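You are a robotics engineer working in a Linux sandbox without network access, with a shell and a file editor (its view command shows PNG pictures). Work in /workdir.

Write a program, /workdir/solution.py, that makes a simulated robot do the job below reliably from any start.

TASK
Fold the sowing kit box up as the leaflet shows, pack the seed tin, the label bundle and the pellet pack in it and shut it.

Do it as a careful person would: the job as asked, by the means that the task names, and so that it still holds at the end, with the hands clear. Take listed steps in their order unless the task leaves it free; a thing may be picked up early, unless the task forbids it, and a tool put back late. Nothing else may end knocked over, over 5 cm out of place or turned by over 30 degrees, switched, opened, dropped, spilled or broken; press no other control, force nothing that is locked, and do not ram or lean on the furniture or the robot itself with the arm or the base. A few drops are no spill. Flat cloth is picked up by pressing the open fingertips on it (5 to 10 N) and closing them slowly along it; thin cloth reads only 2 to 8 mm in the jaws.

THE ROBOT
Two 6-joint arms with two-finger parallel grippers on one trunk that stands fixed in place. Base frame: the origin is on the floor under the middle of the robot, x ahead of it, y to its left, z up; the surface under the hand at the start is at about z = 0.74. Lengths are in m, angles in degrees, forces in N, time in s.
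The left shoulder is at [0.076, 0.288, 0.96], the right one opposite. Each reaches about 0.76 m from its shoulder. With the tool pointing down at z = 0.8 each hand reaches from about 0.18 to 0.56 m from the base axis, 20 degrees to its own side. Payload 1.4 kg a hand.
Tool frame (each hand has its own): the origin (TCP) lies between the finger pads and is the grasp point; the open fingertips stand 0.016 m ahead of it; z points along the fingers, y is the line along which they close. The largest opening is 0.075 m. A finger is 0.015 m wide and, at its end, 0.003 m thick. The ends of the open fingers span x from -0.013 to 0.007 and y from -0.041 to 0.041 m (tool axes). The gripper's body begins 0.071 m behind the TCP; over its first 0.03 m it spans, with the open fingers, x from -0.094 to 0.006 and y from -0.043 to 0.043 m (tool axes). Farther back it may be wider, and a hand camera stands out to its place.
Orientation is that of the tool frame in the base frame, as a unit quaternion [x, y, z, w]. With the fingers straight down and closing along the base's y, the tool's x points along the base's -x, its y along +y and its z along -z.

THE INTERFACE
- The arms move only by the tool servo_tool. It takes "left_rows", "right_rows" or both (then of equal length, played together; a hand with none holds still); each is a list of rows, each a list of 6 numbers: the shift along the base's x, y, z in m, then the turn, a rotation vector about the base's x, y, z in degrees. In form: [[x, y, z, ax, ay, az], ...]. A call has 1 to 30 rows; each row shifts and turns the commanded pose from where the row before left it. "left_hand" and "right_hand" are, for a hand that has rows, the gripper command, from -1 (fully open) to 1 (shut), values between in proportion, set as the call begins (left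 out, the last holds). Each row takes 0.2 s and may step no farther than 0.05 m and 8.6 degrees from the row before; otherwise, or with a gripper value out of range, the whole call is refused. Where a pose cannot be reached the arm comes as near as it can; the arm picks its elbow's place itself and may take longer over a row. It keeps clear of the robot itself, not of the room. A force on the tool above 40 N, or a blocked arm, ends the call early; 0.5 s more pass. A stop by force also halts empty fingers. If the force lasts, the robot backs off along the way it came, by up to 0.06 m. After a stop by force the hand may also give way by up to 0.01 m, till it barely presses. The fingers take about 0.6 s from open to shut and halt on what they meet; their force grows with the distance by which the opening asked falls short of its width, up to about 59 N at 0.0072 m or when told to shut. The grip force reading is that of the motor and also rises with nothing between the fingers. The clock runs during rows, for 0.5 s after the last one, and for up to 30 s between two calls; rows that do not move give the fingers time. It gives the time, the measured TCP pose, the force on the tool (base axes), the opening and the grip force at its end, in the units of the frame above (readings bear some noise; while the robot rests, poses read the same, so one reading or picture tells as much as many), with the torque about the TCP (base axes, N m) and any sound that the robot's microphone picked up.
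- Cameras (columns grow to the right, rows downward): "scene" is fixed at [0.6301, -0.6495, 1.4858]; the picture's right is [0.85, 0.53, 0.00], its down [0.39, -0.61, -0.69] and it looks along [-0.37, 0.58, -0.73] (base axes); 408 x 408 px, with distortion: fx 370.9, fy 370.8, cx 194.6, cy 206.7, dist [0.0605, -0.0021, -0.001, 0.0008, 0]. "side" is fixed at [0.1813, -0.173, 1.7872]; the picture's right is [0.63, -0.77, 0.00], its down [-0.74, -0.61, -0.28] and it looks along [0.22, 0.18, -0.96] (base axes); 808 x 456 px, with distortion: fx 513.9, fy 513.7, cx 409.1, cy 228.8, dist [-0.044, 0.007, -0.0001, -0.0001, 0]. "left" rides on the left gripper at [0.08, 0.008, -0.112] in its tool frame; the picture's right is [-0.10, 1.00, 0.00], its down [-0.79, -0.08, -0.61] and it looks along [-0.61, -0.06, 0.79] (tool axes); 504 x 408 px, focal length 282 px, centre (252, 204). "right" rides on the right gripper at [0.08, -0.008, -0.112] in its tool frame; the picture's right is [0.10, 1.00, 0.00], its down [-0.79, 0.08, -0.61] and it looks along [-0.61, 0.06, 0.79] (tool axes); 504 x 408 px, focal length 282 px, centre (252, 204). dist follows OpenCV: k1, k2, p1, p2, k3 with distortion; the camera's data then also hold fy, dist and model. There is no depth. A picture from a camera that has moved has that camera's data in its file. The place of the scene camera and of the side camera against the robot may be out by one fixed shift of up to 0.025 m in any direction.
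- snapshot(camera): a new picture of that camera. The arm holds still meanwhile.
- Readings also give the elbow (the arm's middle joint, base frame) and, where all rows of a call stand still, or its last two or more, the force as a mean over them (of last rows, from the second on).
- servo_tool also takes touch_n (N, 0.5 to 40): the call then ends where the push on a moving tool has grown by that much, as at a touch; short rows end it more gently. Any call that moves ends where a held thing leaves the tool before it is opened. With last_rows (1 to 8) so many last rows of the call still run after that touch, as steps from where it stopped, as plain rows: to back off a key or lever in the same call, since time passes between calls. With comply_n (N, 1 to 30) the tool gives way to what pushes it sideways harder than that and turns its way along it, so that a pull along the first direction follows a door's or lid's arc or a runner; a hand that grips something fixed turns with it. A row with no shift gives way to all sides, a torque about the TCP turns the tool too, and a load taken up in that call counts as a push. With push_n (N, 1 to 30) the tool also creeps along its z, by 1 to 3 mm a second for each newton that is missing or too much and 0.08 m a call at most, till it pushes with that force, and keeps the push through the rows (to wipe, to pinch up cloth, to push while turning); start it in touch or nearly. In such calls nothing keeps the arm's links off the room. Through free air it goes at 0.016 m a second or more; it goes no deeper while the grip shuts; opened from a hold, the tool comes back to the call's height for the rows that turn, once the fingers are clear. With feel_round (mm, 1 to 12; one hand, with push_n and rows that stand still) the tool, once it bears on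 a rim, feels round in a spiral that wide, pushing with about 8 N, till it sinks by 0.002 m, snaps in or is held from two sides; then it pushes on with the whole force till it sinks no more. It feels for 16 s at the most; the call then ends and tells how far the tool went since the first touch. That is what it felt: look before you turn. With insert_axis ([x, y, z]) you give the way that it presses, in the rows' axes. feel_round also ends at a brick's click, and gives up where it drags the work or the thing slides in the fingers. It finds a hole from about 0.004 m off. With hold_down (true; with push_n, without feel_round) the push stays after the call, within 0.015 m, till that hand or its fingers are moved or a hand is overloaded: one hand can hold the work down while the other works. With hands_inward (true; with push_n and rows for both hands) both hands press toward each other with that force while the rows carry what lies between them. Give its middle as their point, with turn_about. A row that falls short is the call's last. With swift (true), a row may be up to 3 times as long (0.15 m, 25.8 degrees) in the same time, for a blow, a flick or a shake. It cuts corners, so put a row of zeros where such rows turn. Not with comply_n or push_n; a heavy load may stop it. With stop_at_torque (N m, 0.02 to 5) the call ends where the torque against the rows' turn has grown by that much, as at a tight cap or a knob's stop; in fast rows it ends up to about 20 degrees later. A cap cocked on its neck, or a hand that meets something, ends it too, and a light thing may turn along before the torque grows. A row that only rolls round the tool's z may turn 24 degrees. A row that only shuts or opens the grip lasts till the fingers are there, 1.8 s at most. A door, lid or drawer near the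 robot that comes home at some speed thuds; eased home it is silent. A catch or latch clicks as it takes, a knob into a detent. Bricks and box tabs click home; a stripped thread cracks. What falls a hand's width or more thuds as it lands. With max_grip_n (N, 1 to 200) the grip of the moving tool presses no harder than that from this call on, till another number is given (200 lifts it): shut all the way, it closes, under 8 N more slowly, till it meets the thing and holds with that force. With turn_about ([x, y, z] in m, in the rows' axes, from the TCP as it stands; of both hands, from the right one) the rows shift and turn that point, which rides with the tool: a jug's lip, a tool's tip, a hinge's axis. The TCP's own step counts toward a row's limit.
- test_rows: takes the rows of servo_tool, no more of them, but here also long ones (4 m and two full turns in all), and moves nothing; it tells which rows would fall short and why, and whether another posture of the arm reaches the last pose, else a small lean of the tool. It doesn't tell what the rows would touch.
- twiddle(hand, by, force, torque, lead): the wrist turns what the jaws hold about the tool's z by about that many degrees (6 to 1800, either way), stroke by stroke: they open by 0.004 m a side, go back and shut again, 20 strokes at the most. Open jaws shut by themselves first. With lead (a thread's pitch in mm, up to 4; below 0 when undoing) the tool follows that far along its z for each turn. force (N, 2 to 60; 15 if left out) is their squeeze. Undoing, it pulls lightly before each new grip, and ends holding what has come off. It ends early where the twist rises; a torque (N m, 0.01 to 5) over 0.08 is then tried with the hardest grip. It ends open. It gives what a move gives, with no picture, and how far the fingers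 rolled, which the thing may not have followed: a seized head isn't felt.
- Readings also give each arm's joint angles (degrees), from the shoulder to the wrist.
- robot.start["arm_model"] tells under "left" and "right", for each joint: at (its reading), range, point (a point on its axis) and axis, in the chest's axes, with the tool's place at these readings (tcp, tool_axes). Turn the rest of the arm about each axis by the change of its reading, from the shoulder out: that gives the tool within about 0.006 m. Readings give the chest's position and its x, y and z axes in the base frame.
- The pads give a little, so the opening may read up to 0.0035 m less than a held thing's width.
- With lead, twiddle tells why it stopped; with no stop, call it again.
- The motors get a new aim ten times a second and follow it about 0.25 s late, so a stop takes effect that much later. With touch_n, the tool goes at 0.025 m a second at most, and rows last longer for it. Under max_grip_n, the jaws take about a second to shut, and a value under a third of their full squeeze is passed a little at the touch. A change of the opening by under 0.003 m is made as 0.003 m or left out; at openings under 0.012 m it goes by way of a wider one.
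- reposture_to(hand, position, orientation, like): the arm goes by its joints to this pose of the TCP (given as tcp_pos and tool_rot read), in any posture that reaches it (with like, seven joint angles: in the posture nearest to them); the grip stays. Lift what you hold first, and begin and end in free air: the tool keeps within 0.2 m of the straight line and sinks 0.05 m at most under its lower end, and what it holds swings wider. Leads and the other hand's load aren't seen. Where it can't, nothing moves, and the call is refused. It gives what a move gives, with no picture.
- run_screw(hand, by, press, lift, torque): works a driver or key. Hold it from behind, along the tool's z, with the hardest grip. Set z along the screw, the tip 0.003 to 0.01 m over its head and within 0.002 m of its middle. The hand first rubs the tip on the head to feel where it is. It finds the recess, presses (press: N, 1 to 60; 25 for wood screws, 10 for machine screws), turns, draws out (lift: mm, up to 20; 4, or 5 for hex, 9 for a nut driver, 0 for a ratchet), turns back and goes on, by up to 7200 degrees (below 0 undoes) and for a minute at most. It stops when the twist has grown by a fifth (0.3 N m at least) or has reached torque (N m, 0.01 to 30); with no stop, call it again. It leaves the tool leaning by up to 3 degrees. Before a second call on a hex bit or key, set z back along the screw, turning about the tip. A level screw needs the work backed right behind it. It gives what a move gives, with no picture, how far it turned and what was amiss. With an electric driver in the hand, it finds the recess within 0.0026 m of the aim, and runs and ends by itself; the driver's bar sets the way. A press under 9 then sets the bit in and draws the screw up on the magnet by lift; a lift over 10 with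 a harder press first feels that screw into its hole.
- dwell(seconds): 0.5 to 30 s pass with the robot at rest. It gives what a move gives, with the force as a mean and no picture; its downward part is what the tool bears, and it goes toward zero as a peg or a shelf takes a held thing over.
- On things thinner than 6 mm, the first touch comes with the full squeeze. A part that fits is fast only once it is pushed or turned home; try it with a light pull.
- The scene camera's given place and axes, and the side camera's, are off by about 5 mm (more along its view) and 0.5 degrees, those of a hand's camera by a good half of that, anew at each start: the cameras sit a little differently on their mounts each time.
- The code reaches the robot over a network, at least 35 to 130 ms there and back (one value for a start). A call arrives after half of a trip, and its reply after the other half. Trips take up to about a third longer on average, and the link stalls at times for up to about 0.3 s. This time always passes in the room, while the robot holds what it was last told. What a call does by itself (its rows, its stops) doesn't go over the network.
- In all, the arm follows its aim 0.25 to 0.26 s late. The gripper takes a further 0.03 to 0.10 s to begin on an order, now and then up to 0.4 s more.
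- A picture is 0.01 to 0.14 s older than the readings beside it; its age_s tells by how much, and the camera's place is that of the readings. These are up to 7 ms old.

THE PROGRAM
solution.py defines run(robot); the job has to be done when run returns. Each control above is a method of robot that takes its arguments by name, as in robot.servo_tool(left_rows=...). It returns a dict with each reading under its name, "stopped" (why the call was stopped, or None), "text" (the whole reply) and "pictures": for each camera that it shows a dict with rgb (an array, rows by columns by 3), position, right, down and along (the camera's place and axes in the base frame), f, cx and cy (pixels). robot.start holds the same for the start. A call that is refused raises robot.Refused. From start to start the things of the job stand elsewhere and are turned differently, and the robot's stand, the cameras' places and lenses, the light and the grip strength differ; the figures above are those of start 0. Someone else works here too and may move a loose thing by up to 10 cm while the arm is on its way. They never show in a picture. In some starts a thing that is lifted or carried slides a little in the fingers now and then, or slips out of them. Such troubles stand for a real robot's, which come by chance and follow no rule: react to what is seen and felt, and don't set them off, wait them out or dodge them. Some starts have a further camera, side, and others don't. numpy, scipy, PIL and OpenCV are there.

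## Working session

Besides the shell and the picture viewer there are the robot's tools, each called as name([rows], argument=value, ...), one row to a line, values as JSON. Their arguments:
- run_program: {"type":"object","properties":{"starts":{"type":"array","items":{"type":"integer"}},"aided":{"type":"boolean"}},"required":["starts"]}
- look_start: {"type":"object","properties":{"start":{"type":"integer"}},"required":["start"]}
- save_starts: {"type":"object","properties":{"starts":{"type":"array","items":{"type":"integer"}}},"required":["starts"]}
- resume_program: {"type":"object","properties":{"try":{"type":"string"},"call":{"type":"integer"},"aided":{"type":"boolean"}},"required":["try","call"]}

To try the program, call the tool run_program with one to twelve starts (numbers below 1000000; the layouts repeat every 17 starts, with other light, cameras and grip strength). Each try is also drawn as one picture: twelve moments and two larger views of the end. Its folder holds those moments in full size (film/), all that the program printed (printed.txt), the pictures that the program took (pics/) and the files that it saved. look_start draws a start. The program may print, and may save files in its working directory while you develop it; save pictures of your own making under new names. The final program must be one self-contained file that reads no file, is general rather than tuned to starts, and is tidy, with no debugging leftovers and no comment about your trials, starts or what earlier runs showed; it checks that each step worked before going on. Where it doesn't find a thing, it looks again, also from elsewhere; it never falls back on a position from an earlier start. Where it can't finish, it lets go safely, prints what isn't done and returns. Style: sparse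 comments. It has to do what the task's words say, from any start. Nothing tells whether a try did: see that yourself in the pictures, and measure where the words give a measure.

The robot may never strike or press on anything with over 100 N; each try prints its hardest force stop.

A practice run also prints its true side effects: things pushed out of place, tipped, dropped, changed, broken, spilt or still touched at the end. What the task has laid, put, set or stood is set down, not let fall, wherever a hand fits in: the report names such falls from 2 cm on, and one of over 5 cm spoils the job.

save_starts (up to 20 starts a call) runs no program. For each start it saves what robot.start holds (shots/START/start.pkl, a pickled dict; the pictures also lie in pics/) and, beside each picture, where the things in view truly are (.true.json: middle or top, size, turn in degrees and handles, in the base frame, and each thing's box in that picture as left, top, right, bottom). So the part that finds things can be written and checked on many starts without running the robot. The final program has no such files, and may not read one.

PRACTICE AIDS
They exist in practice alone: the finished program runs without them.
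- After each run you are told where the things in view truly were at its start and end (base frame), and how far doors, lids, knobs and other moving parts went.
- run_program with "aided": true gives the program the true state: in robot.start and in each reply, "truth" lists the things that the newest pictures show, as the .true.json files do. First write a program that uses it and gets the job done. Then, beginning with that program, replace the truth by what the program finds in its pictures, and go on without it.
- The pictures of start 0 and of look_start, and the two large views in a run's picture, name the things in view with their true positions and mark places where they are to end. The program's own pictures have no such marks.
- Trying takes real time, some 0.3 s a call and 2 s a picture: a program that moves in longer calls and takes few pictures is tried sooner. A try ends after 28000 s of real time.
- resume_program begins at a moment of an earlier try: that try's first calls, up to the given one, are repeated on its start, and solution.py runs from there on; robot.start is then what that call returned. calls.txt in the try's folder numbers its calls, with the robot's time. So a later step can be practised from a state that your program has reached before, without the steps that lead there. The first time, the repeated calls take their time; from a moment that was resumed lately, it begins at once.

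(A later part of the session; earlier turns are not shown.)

View /workdir/pics/m1.png

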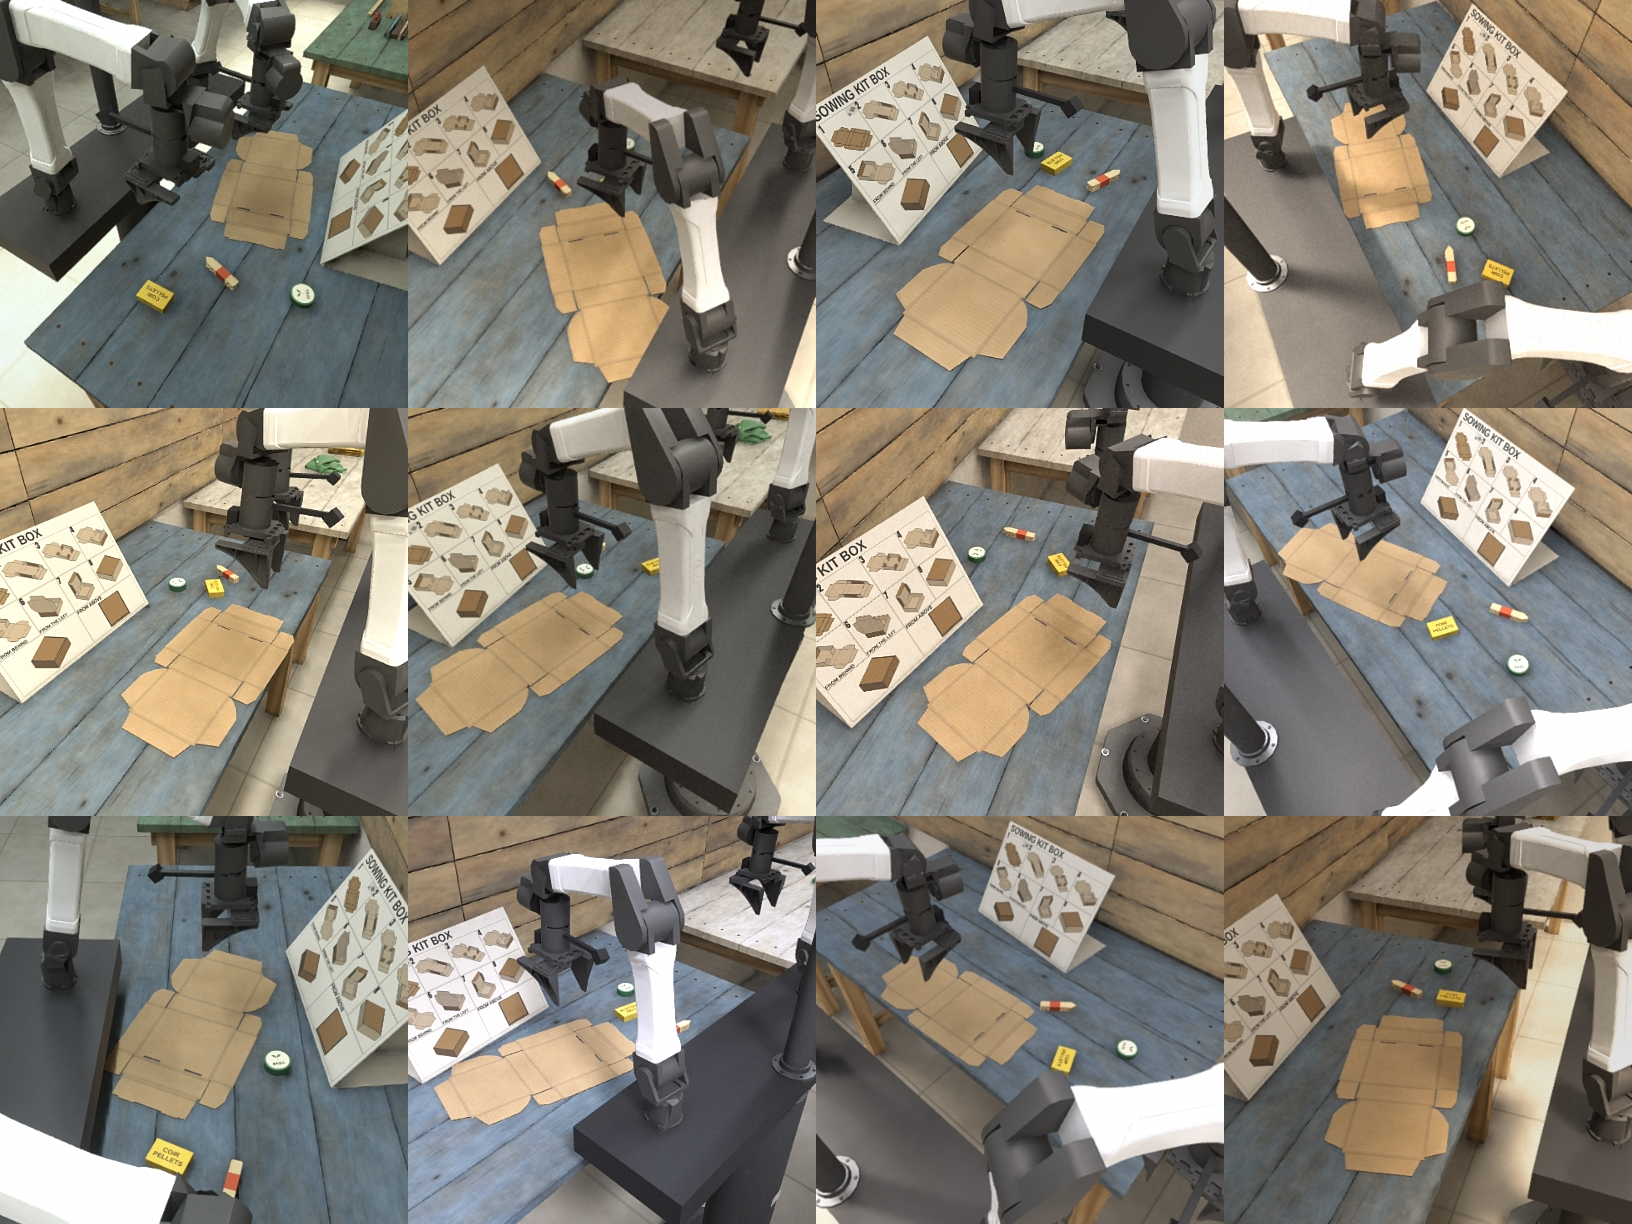

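```bash
cd /workdir; python3 - <<'E'
from PIL import Image
W=Image.new('RGB',(808*2,456*3))
for k,i in enumerate([1,2,3,4,5,16]):
    W.paste(Image.open(f'/workdir/shots/{i}/pics/000_side.png'),((k%2)*808,(k//2)*456))
W.save('/workdir/pics/m2.png')
import json,glob
th={}
for s in range(17):
  for f in glob.glob(f'shots/{s}/pics/*.true.json'):
    for t in json.load(open(f))['things']:
        th.setdefault(t['name'],[]).append(s)
for k,v in th.items(): print(k,sorted(set(v)))
import pickle
for s in range(17):
    d=pickle.load(open(f'shots/{s}/start.pkl','rb'))
    print(s,list(d['pictures']),d['left_tcp_pos'],d['right_tcp_pos'],d['chest position'],d['arm_model']['left']['point'][0],d['arm_model']['right']['point'][0], d['pictures']['scene']['position'])
E
```

```text
sowing kit box [0, 1, 2, 3, 4, 5, 6, 7, 8, 9, 10, 11, 12, 13, 14, 15, 16]
seed tin [0, 1, 2, 3, 4, 5, 6, 7, 8, 9, 10, 11, 12, 13, 14, 15, 16]
sowing kit box inside [0, 1, 2, 3, 4, 5, 6, 7, 8, 9, 10, 11, 12, 13, 14, 15, 16]
label bundle [0, 1, 2, 3, 4, 5, 6, 7, 8, 9, 10, 11, 12, 13, 14, 15, 16]
pellet pack [0, 1, 2, 3, 4, 5, 6, 7, 8, 9, 10, 11, 12, 13, 14, 15, 16]
sowing kit box left side [0, 1, 2, 3, 4, 5, 6, 7, 8, 9, 10, 11, 12, 13, 14, 15, 16]
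sowing kit box left back ear [0, 1, 2, 3, 4, 5, 6, 7, 8, 9, 10, 11, 12, 13, 14, 15, 16]
sowing kit box left front ear [0, 1, 2, 3, 4, 5, 6, 7, 8, 9, 10, 11, 12, 13, 14, 15]
sowing kit box back wall [0, 1, 2, 3, 4, 5, 6, 7, 8, 9, 10, 11, 12, 13, 14, 15, 16]
sowing kit box front wall [0, 1, 2, 3, 4, 5, 6, 7, 8, 9, 10, 11, 12, 13, 14, 15, 16]
sowing kit box wall top [0, 1, 2, 3, 4, 5, 6, 7, 9, 10, 11, 12, 13, 14, 15, 16]
sowing kit box inner wall [0, 1, 2, 3, 4, 5, 6, 7, 9, 10, 11, 12, 13, 14, 15]
sowing kit box right side [0, 1, 2, 3, 4, 5, 6, 7, 8, 9, 10, 11, 12, 13, 14, 15, 16]
sowing kit box left lid wing [0, 1, 4, 5, 6, 7, 8, 9, 10, 11, 12, 13, 15, 16]
sowing kit box lid [0, 1, 2, 3, 4, 7, 8, 9, 10, 11, 13, 14, 16]
sowing kit box right back ear [0, 1, 2, 3, 5, 6, 8, 9, 10, 11, 12, 13, 14, 15, 16]
sowing kit box right front ear [2, 3, 4, 5, 6, 7, 12, 14, 15, 16]
sowing kit box right lid wing [8]
sowing kit box lid flap [8, 16]
0 ['scene', 'right', 'left', 'side'] [0.3247, 0.0769, 0.952] [0.3039, -0.2516, 1.0062] [0.0, -0.0, 0.96] [0.06, 0.3, -0.0409] [0.06, -0.3, -0.0409] [ 0.6301 -0.6495  1.4858]
1 ['scene', 'right', 'left', 'side'] [0.3223, 0.087, 0.9531] [0.2552, -0.4712, 0.9846] [0.0, -0.0, 0.9599] [0.06, 0.3, -0.0409] [0.06, -0.3, -0.0409] [-0.0181  0.8525  1.785 ]
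2 ['scene', 'right', 'left', 'side'] [0.3748, 0.2494, 0.9516] [0.3761, -0.4514, 0.9505] [-0.0, -0.0003, 0.9598] [0.06, 0.3, -0.0409] [0.06, -0.3, -0.0409] [0.0565 0.8211 1.3886]
3 ['scene', 'right', 'left', 'side'] [0.2801, 0.1816, 1.0126] [0.3518, -0.4938, 0.9509] [-0.0001, 0.0001, 0.9599] [0.06, 0.3, -0.0409] [0.06, -0.3, -0.0409] [ 0.078  -0.4626  1.7005]
4 ['scene', 'right', 'left', 'side'] [0.3002, 0.1477, 0.9935] [0.3594, -0.1643, 0.9511] [-0.0001, -0.0002, 0.9599] [0.06, 0.3, -0.0409] [0.06, -0.3, -0.0409] [0.1367 0.7811 1.3549]
5 ['scene', 'right', 'left', 'side'] [0.3263, 0.2214, 0.9521] [0.285, -0.4257, 0.9772] [-0.0002, -0.0, 0.96] [0.06, 0.3, -0.0409] [0.06, -0.3, -0.0409] [-0.0623  0.7617  1.412 ]
6 ['scene', 'right', 'left', 'side'] [0.3043, 0.1353, 0.9745] [0.3614, -0.1584, 0.9522] [-0.0001, -0.0001, 0.9599] [0.06, 0.3, -0.0409] [0.06, -0.3, -0.0409] [0.2839 0.7056 1.5096]
7 ['scene', 'right', 'left', 'side'] [0.3214, 0.2285, 0.9937] [0.3799, -0.4421, 0.9478] [0.0, -0.0, 0.9601] [0.06, 0.3, -0.0409] [0.06, -0.3, -0.0409] [ 0.0536 -0.4385  1.7066]
8 ['scene', 'right', 'left', 'side'] [0.3479, 0.3377, 0.9514] [0.3058, -0.3835, 0.9743] [0.0001, -0.0001, 0.9602] [0.06, 0.3, -0.0409] [0.06, -0.3, -0.0409] [ 0.3331 -0.5431  1.5911]
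9 ['scene', 'right', 'left', 'side'] [0.3436, 0.2623, 0.993] [0.2833, -0.431, 0.9931] [0.0, -0.0001, 0.9601] [0.06, 0.3, -0.0409] [0.06, -0.3, -0.0409] [-0.327   0.8903  1.5499]
10 ['scene', 'right', 'left', 'side'] [0.3351, 0.2065, 0.9863] [0.2707, -0.448, 0.9977] [-0.0001, -0.0001, 0.9599] [0.06, 0.3, -0.0409] [0.06, -0.3, -0.0409] [-0.0135 -0.3998  1.5971]
11 ['scene', 'right', 'left', 'side'] [0.2577, 0.0875, 1.0127] [0.3365, -0.2066, 0.9888] [-0.0001, -0.0, 0.9602] [0.06, 0.3, -0.0409] [0.06, -0.3, -0.0409] [0.1561 1.0363 1.5636]
12 ['scene', 'right', 'left', 'side'] [0.3139, 0.1097, 0.9744] [0.2856, -0.1729, 0.9895] [0.0, 0.0001, 0.9599] [0.06, 0.3, -0.0409] [0.06, -0.3, -0.0409] [0.0406 0.7748 1.3394]
13 ['scene', 'right', 'left', 'side'] [0.3055, 0.1299, 0.9544] [0.3516, -0.1779, 0.9519] [-0.0001, 0.0001, 0.9601] [0.06, 0.3, -0.0409] [0.06, -0.3, -0.0409] [0.3655 0.6356 1.6018]
14 ['scene', 'right', 'left', 'side'] [0.318, 0.2358, 1.0016] [0.3798, -0.438, 0.9499] [-0.0, 0.0001, 0.96] [0.06, 0.3, -0.0409] [0.06, -0.3, -0.0409] [0.2343 0.7932 1.544 ]
15 ['scene', 'right', 'left', 'side'] [0.268, 0.0512, 0.9797] [0.2941, -0.1568, 1.0215] [-0.0, 0.0001, 0.9599] [0.06, 0.3, -0.0409] [0.06, -0.3, -0.0409] [0.2531 0.708  1.444 ]
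16 ['scene', 'right', 'left', 'side'] [0.312, 0.1164, 0.9531] [0.3583, -0.1664, 0.9523] [0.0, -0.0001, 0.9601] [0.06, 0.3, -0.0409] [0.06, -0.3, -0.0409] [0.0485 0.6346 1.3388]
```

View /workdir/pics/m2.png

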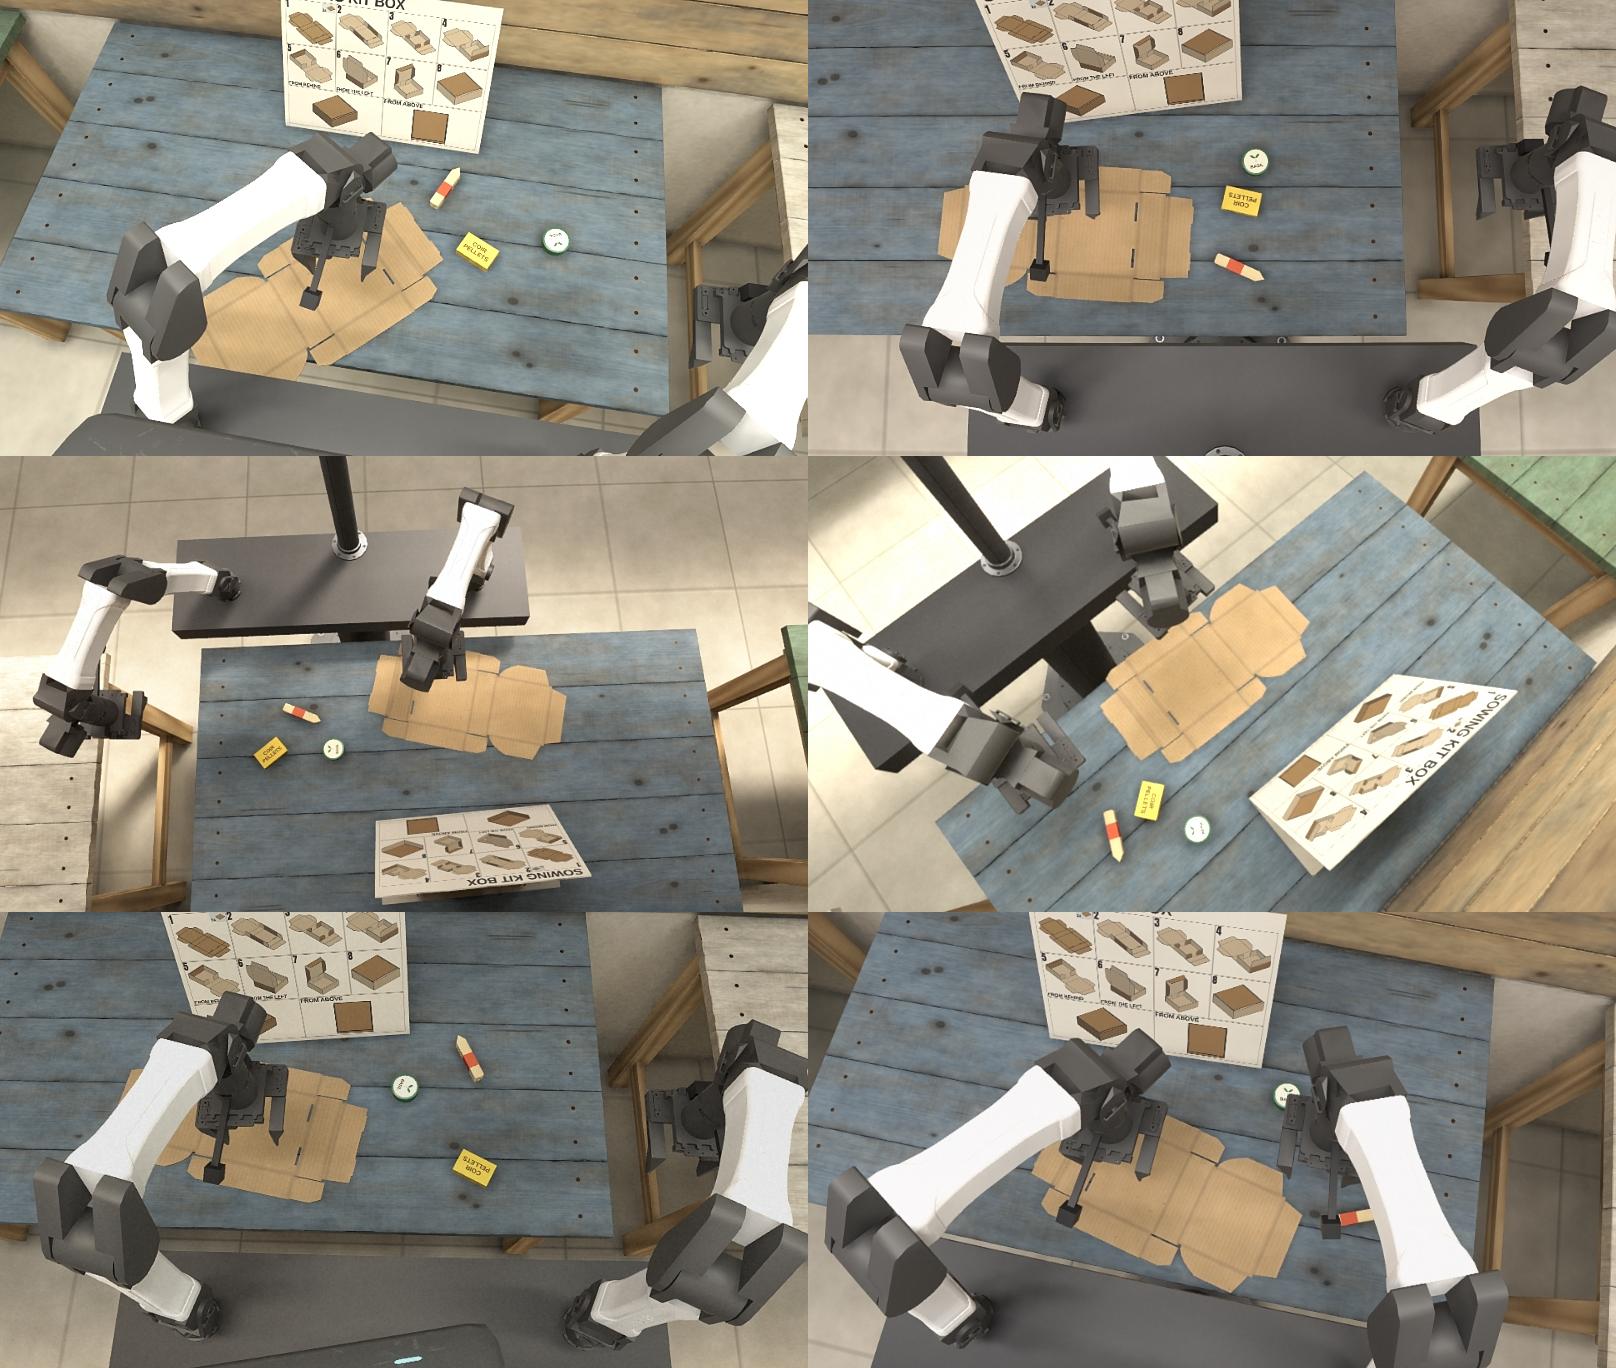

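```bash
mkdir -p /workdir/dev; cd /workdir; cat > solution.py <<'E'
import numpy as np, time
from scipy.spatial.transform import Rotation as Rot
from PIL import Image
DOWN=Rot.from_quat([0,1,0,0])
def run(robot):
    st={'r':robot.start}
    print({k:v for k,v in robot.start.items() if k not in('pictures','text','arm_model','truth')})
    print([m for m in dir(robot) if not m.startswith('_')])
    cmd={h:(np.array(robot.start[h+'_tcp_pos']),Rot.from_quat(robot.start[h+'_tool_rot'])) for h in('left','right')}
    def go(h,p,R,**k):
        p0,R0=cmd[h]; d=np.array(p)-p0; w=(R*R0.inv()).as_rotvec(degrees=True)
        n=int(max(1,np.ceil(np.linalg.norm(d)/0.03),np.ceil(np.linalg.norm(w)/7)))
        r=robot.servo_tool(**{h+'_rows':[list(d/n)+list(w/n)]*n},**k)
        cmd[h]=(np.array(p),R)
        print('go',h,np.round(p,4),'->',r[h+'_tcp_pos'],np.round((Rot.from_quat(r[h+'_tool_rot'])*R.inv()).as_rotvec(degrees=True),1),r['stopped'],list(r['pictures']))
        st['r']=r
        return r
    def snap(c,n):
        r=robot.snapshot(camera=c)
        Image.fromarray(r['pictures'][c]['rgb']).save(n+'.png')
    go('right',[0.3,-0.35,1.0],DOWN)
    print(st['r']['text'])
    tilt=lambda a:Rot.from_euler('y',-a,degrees=True)*DOWN
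    go('left',[0.42,0.13,1.02],tilt(45)); snap('left','l1')
    go('left',[0.52,0.13,0.98],tilt(45)); snap('left','l2')
    go('left',[0.56,0.22,0.98],tilt(45)); snap('left','l3')
    go('left',[0.56,0.05,0.98],tilt(45)); snap('left','l4')
    go('left',[0.40,0.1,0.95],tilt(0),left_hand=1); snap('left','b1')
    go('left',[0.36,0.28,0.95],tilt(0)); snap('left','b2')
    go('left',[0.42,0.0,0.86],tilt(0)); snap('left','b3')
    go('left',[0.36,0.3,0.86],tilt(0)); snap('left','b4')
    go('left',[0.2,0.45,1.0],tilt(0)); snap('side','s');snap('scene','sc')
E
```

```text
(no output)
```

run_program(starts=[0], aided=true)

```text
start 0: the program ran to its end; ended at 23 s after 20 calls; force stops 0; side effects: none; picture: runs/002_start0/film.png
truly, at the start (base frame, m): sowing kit box middle [0.406, 0.093, 0.741], turned 16.0 degrees; seed tin middle [0.613, -0.158, 0.75], turned 118.0 degrees; sowing kit box inside top [0.406, 0.094, 0.743], turned 16.0 degrees; label bundle middle [0.431, -0.2, 0.749], turned -17.0 degrees; pellet pack middle [0.342, -0.332, 0.75], turned -178.0 degrees; sowing kit box left side middle [0.305, 0.063, 0.741], turned to -0.0 degrees (shut 90.0, open 0.0); sowing kit box left back ear middle [0.277, 0.159, 0.741], turned to 0.0 degrees (shut 90.0, open 0.0); sowing kit box left front ear middle [0.334, -0.036, 0.741], turned to -0.0 degrees (shut 90.0, open 0.0); sowing kit box back wall middle [0.378, 0.189, 0.741], turned to -0.0 degrees (shut 90.0, open 0.0); sowing kit box front wall middle [0.435, -0.004, 0.741], turned to -0.0 degrees (shut 90.0, open 0.0); sowing kit box wall top middle [0.442, -0.03, 0.741], turned to -0.0 degrees (shut 90.0, open 0.0); sowing kit box inner wall middle [0.45, -0.056, 0.741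], turned to 0.0 degrees (shut 90.0, open 0.0); sowing kit box right side middle [0.508, 0.122, 0.741], turned to -0.0 degrees (shut 90.0, open 0.0); sowing kit box left lid wing middle [0.258, 0.257, 0.741], turned to 0.0 degrees (shut 90.0, open 0.0); sowing kit box lid middle [0.351, 0.281, 0.741], turned to 0.0 degrees (shut 90.0, open 0.0); sowing kit box right back ear middle [0.479, 0.218, 0.741], turned to 0.0 degrees (shut 90.0, open 0.0)
truly, at the end (base frame, m): sowing kit box middle [0.406, 0.093, 0.741], turned 16.0 degrees; seed tin middle [0.613, -0.158, 0.75], turned 118.0 degrees; sowing kit box inside top [0.406, 0.094, 0.743], turned 16.0 degrees; label bundle middle [0.431, -0.2, 0.749], turned -17.0 degrees; pellet pack middle [0.342, -0.332, 0.75], turned -178.0 degrees; sowing kit box lid flap middle [0.325, 0.368, 0.741], turned to 0.0 degrees (shut 90.0, open 0.0); sowing kit box left lid wing middle [0.258, 0.257, 0.741], turned to 0.0 degrees (shut 90.0, open 0.0); sowing kit box lid middle [0.351, 0.281, 0.741], turned to 0.0 degrees (shut 90.0, open 0.0); sowing kit box right lid wing middle [0.441, 0.311, 0.741], turned to 0.0 degrees (shut 90.0, open 0.0); sowing kit box left back ear middle [0.277, 0.159, 0.741], turned to 0.0 degrees (shut 90.0, open 0.0); sowing kit box back wall middle [0.378, 0.189, 0.741], turned to -0.0 degrees (shut 90.0, open 0.0); sowing kit box left front ear middle [0.334, -0.036, 0.741], turned to -0.0 degrees (shut 90.0, open 0.0); sowing kit box inner wall middle [0.45, -0.056, 0.741], turned to 0.0 degrees (shut 90.0, open 0.0); sowing kit box wall top middle [0.442, -0.03, 0.741], turned to -0.0 degrees (shut 90.0, open 0.0); sowing kit box right back ear middle [0.479, 0.218, 0.741], turned to 0.0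 degrees (shut 90.0, open 0.0)
truly, parts that move: sowing kit box left side turns from 90 (shut) to 0 (open) degrees: -0 at the start, -0 to -0 on the way, -0 at the end; sowing kit box left back ear turns from 90 (shut) to 0 (open) degrees: 0 at the start, 0 to 0 on the way, 0 at the end; sowing kit box left front ear turns from 90 (shut) to 0 (open) degrees: -0 at the start, -0 to -0 on the way, -0 at the end; sowing kit box back wall turns from 90 (shut) to 0 (open) degrees: -0 at the start, -0 to -0 on the way, -0 at the end; sowing kit box front wall turns from 90 (shut) to 0 (open) degrees: -0 at the start, -0 to -0 on the way, -0 at the end; sowing kit box wall top turns from 90 (shut) to 0 (open) degrees: -0 at the start, -0 to -0 on the way, -0 at the end; sowing kit box inner wall turns from 90 (shut) to 0 (open) degrees: 0 at the start, 0 to 0 on the way, 0 at the end; sowing kit box right side turns from 90 (shut) to 0 (open) degrees: -0 at the start, -0 to -0 on the way, -0 at the end
{'stopped': None, 't': 0.0, 'left_tcp_pos': [0.3247, 0.0769, 0.952], 'left_tool_rot': [0.001, 1.0, -0.002, 0.001], 'left_force': [0.0, 0.1, 0.8], 'left_ft_torque': [-0.04, -0.03, 0.01], 'left_width': 0.0751, 'left_grip_force': 0.0, 'left_joint angles': [35.8, 24.1, 0.0, 81.6, 74.1, 89.8, 35.7], 'left_elbow': [0.1638, 0.225, 1.2009], 'right_tcp_pos': [0.3039, -0.2516, 1.0062], 'right_tool_rot': [0.0, 1.0, 0.003, 0.0], 'right_force': [0.0, 0.3, 0.1], 'right_ft_torque': [-0.03, 0.02, -0.05], 'right_width': 0.0751, 'right_grip_force': 0.1, 'right_joint angles': [9.4, 4.5, 0.0, 94.0, 81.5, 89.7, 9.4], 'right_elbow': [0.1001, -0.2932, 1.2231], 'chest position': [0.0, -0.0, 0.96], 'chest axes': [[1.0, -0.0002, 0.0], [0.0002, 1.0, 0.0], [0.0, 0.0, 1.0]]}
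['Refused', 'start']
go right [ 0.3  -0.35  1.  ] -> [0.2989, -0.3504, 1.001] [-0.1  0.2 -0.2] None []
t: 1.4
left_tcp_pos: [0.3246, 0.0769, 0.952]
left_tool_rot: [0.001, 1.0, -0.002, 0.001]
left_force: [0.0, -0.1, 0.5]
left_ft_torque: [0.02, 0.0, 0.02]
left_width: 0.0751
left_grip_force: 0.0
left_joint angles: [35.8, 24.1, 0.0, 81.6, 74.1, 89.8, 35.7]
left_elbow: [0.1638, 0.225, 1.2009]
right_tcp_pos: [0.2989, -0.3504, 1.001]
right_tool_rot: [0.002, 1.0, -0.001, -0.002]
right_force: [-0.1, -0.8, 0.2]
right_ft_torque: [0.04, 0.0, -0.02]
right_width: 0.0751
right_grip_force: 0.0
right_joint angles: [-10.0, 3.6, 0.0, 96.2, 80.4, 90.1, -9.9]
right_elbow: [0.0959, -0.3059, 1.2231]
right joints allow a turn about the tool's z of: [130.0, -110.0]
chest position: [0.0, -0.0, 0.96]
chest axes: [[1.0, 0.0, 0.0], [0.0, 1.0, 0.0], [0.0, 0.0, 1.0]]
go left [0.42 0.13 1.02] -> [0.4204, 0.1297, 1.0199] [-0.1  0.3 -0. ] None []
go left [0.52 0.13 0.98] -> [0.5182, 0.1306, 0.9794] [-0.   0.2  0.1] None []
go left [0.56 0.22 0.98] -> [0.5575, 0.2208, 0.9792] [-0.   0.3  0.1] None []
go left [0.56 0.05 0.98] -> [0.5591, 0.0501, 0.9815] [-0.2 -0.  -0.1] None []
go left [0.4  0.1  0.95] -> [0.3999, 0.099, 0.9504] [-0.1 -0.1  0.1] None []
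go left [0.36 0.28 0.95] -> [0.3594, 0.2804, 0.9496] [0.3 0.3 0.3] None []
go left [0.42 0.   0.86] -> [0.4212, -0.0011, 0.8608] [-0.5 -0.3  0.2] None []
go left [0.36 0.3  0.86] -> [0.3596, 0.3009, 0.8587] [0.5 0.5 0.3] None []
go left [0.2  0.45 1.  ] -> [0.1988, 0.4503, 0.9984] [0.2 0.6 0.2] None []
```

```bash
cd /workdir; ls -R runs/002_start0; cat runs/002_start0/calls.txt | head -30; cat > dev/mont.py <<'E'
import sys
from PIL import Image, ImageDraw
def mont(files,out,cols=2,scale=1.0,crop=None):
    ims=[Image.open(f).convert('RGB') for f in files]
    if crop: ims=[i.crop(crop) for i in ims]
    ims=[i.resize((int(i.width*scale),int(i.height*scale)),Image.LANCZOS) for i in ims]
    w=max(i.width for i in ims);h=max(i.height for i in ims)
    W=Image.new('RGB',(w*cols,h*((len(ims)+cols-1)//cols)))
    for k,i in enumerate(ims):
        ImageDraw.Draw(i).text((3,3),files[k].split('/')[-1],fill=(255,0,0))
        W.paste(i,((k%cols)*w,(k//cols)*h))
    W.save(out)
if __name__=='__main__':
    mont(sys.argv[4:],sys.argv[1],int(sys.argv[2]),float(sys.argv[3]))
E
python3 dev/mont.py pics/m.png 2 1.7 runs/002_start0/l[1-4].png; python3 dev/mont.py pics/m2.png 2 1.5 runs/002_start0/b[1-4].png
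```

```text
runs/002_start0:
b1.png
b2.png
b3.png
b4.png
calls.txt
film
film.png
l1.png
l2.png
l3.png
l4.png
pics
printed.txt
s.png
sc.png
solution.py

runs/002_start0/film:
00_0s.png
01_5s.png
02_5s.png
03_11s.png
04_11s.png
05_17s.png
06_17s.png
07_23s.png
08_23s.png
09_23s.png
10_23s.png
11_23s.png

runs/002_start0/pics:
000_left.json
000_left.png
000_right.json
000_right.png
000_scene.json
000_scene.png
000_side.json
000_side.png
003_left.json
003_left.png
006_left.json
006_left.png
008_left.json
008_left.png
010_left.json
010_left.png
013_left.json
013_left.png
015_left.json
015_left.png
018_left.json
018_left.png
020_left.json
020_left.png
023_side.json
023_side.png
024_scene.json
024_scene.png
1 1.4 s servo_tool
2 3.5 s servo_tool
3 3.8 s snapshot
4 5.3 s servo_tool
5 5.5 s snapshot
6 7.0 s servo_tool
7 7.2 s snapshot
8 9.1 s servo_tool
9 9.2 s snapshot
10 11.4 s servo_tool
11 11.5 s snapshot
12 13.7 s servo_tool
13 13.8 s snapshot
14 16.8 s servo_tool
15 16.9 s snapshot
16 19.9 s servo_tool
17 20.0 s snapshot
18 22.6 s servo_tool
19 22.7 s snapshot
20 23.1 s snapshot
```

View /workdir/pics/m.png

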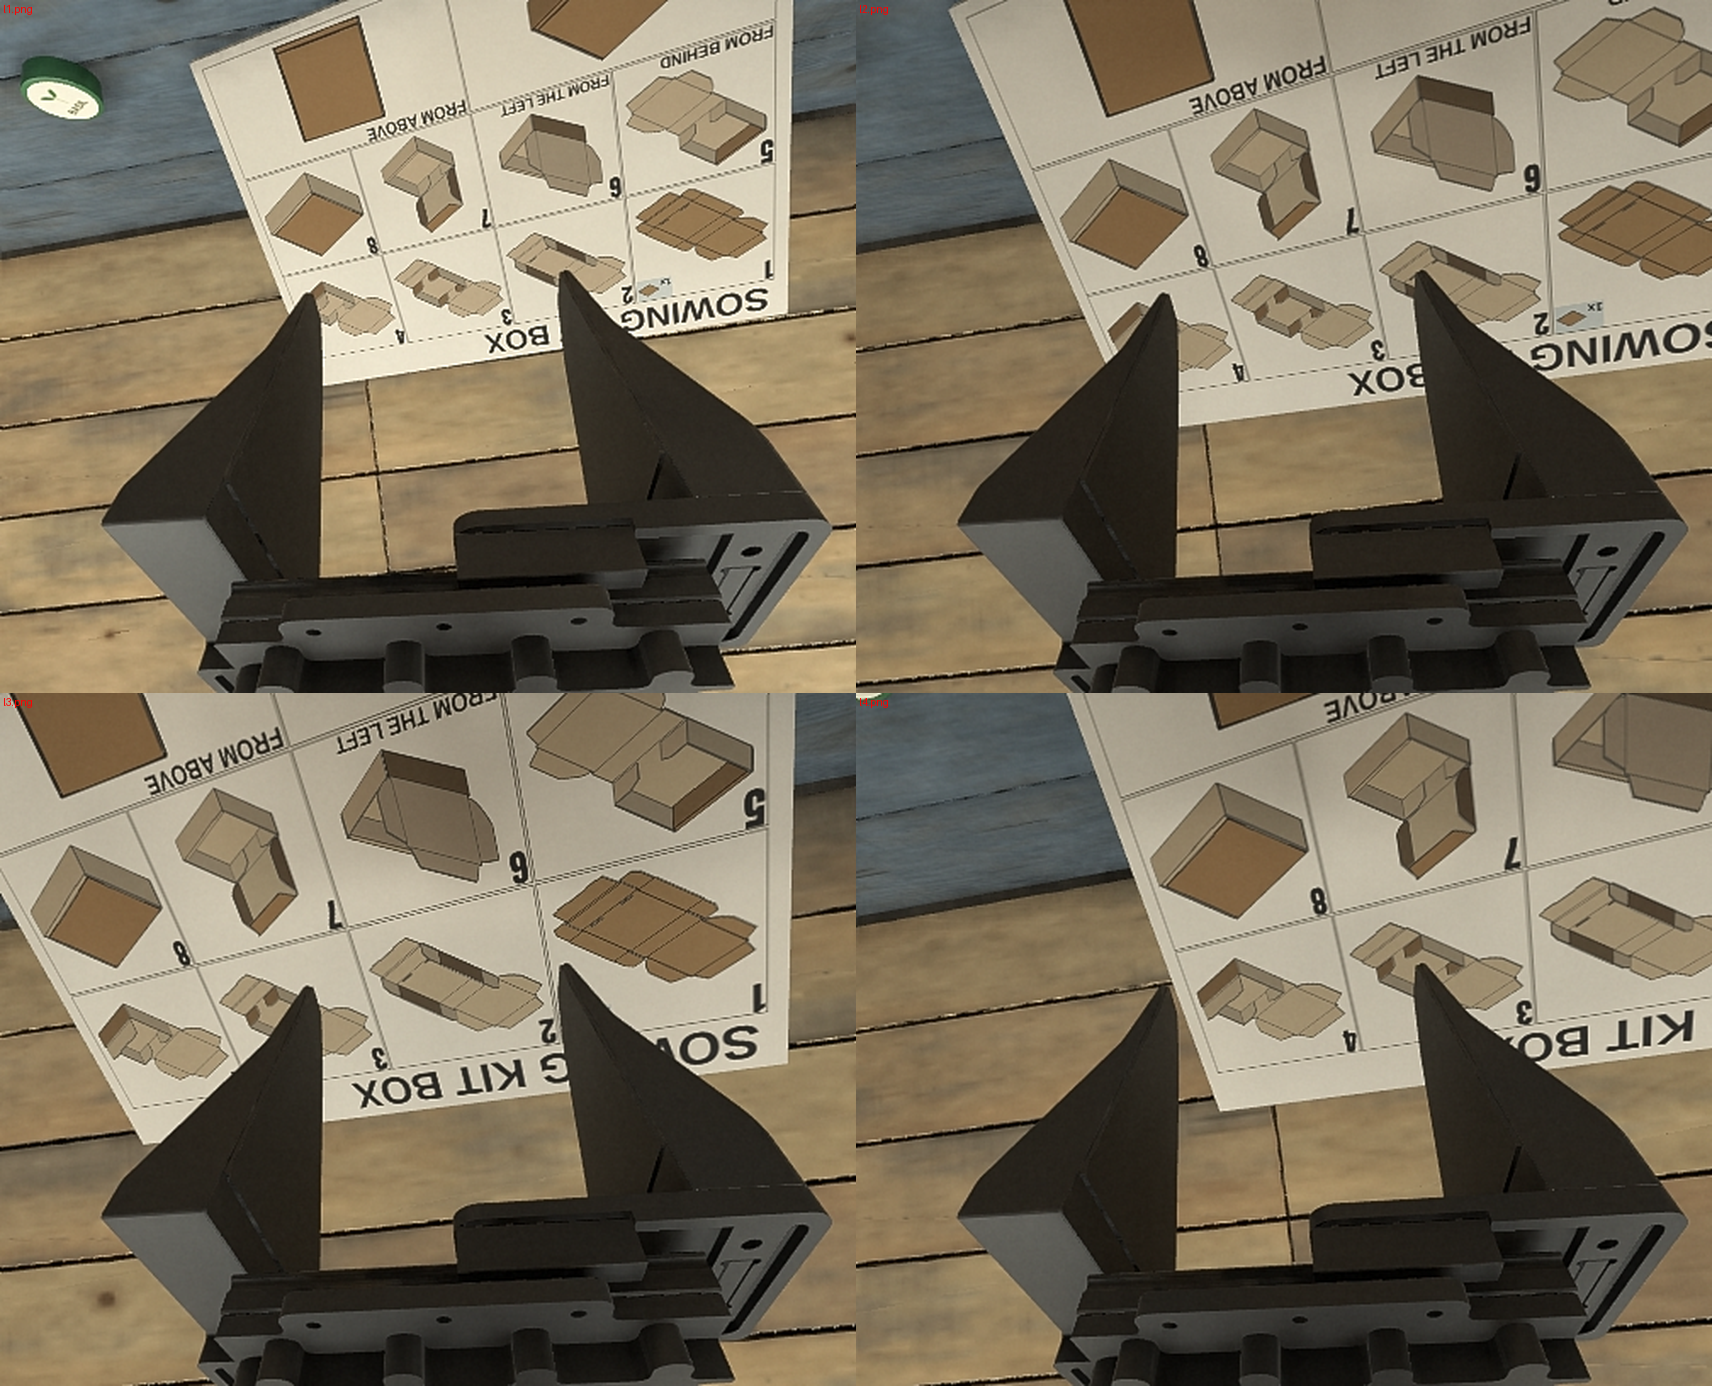

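View /workdir/pics/m2.png

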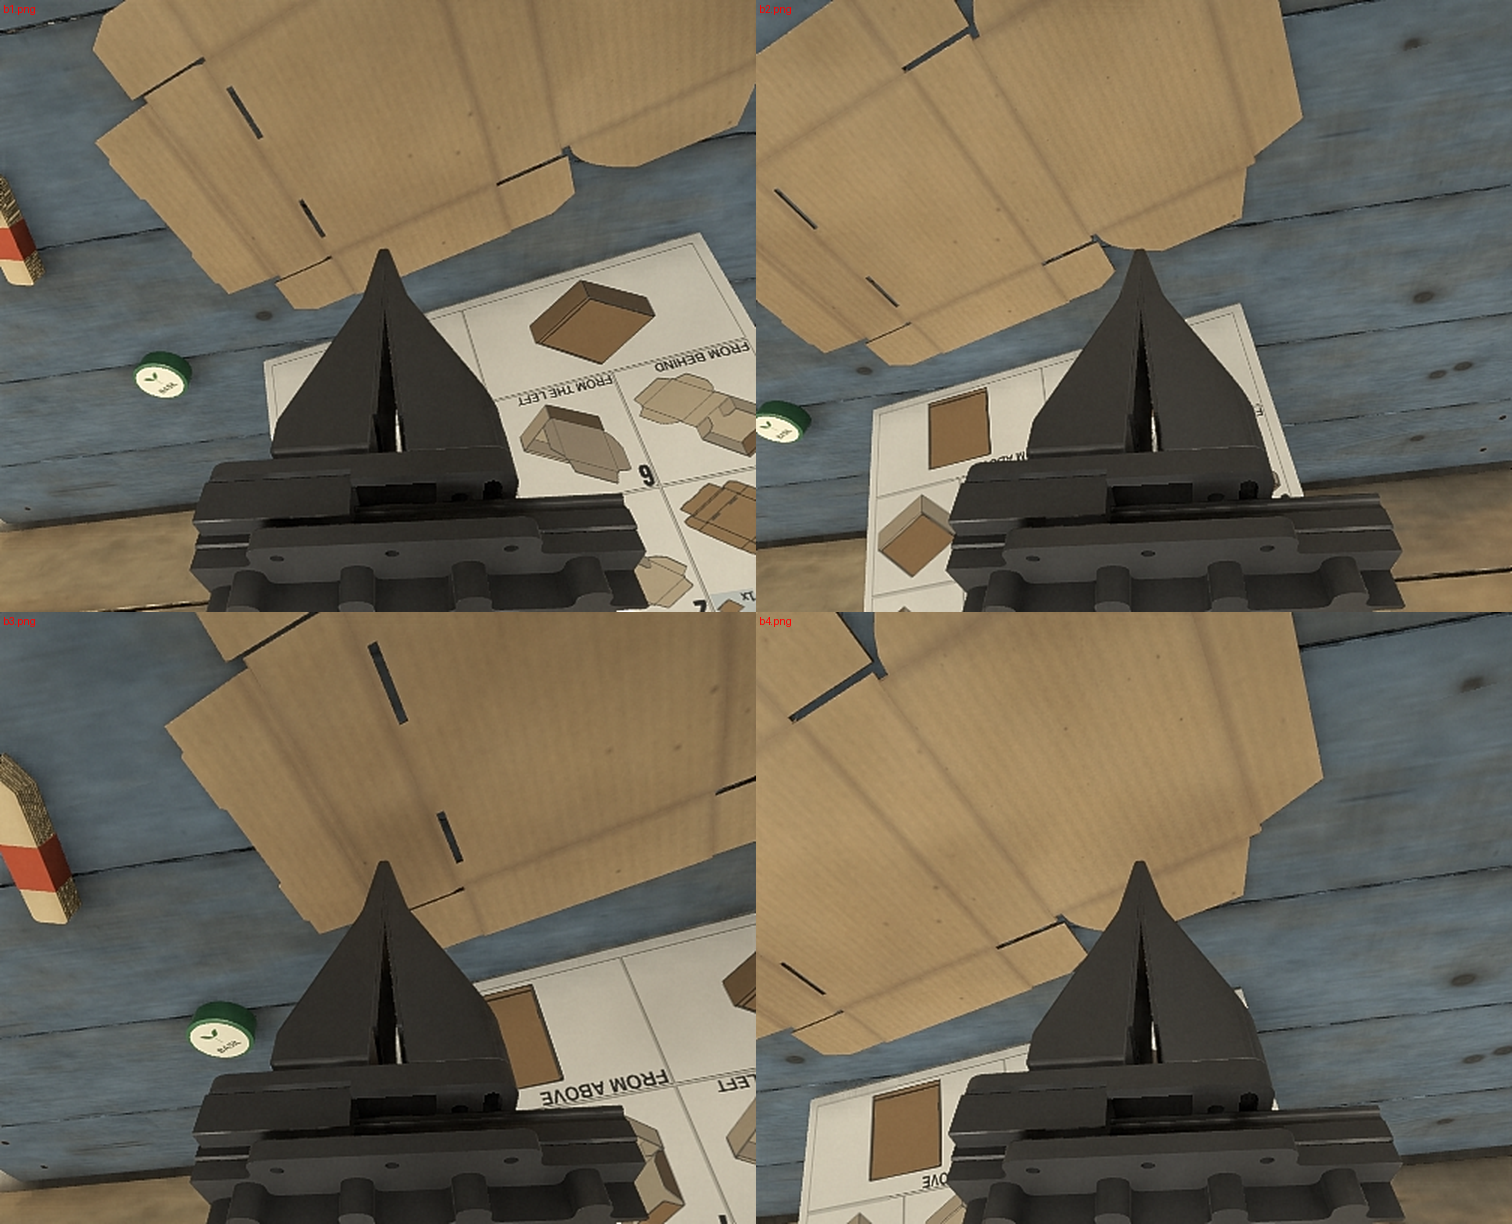

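```bash
cd /workdir; python3 - <<'E'
from PIL import Image
a=Image.open('runs/002_start0/l3.png').crop((0,0,480,260)).rotate(180).resize((1680,910),Image.LANCZOS)
b=Image.open('runs/002_start0/l4.png').crop((140,0,504,240)).rotate(180).resize((1274,840),Image.LANCZOS)
W=Image.new('RGB',(1680,1750));W.paste(a,(0,0));W.paste(b,(0,910));W.save('pics/m.png')
E
```

```text
(no output)
```

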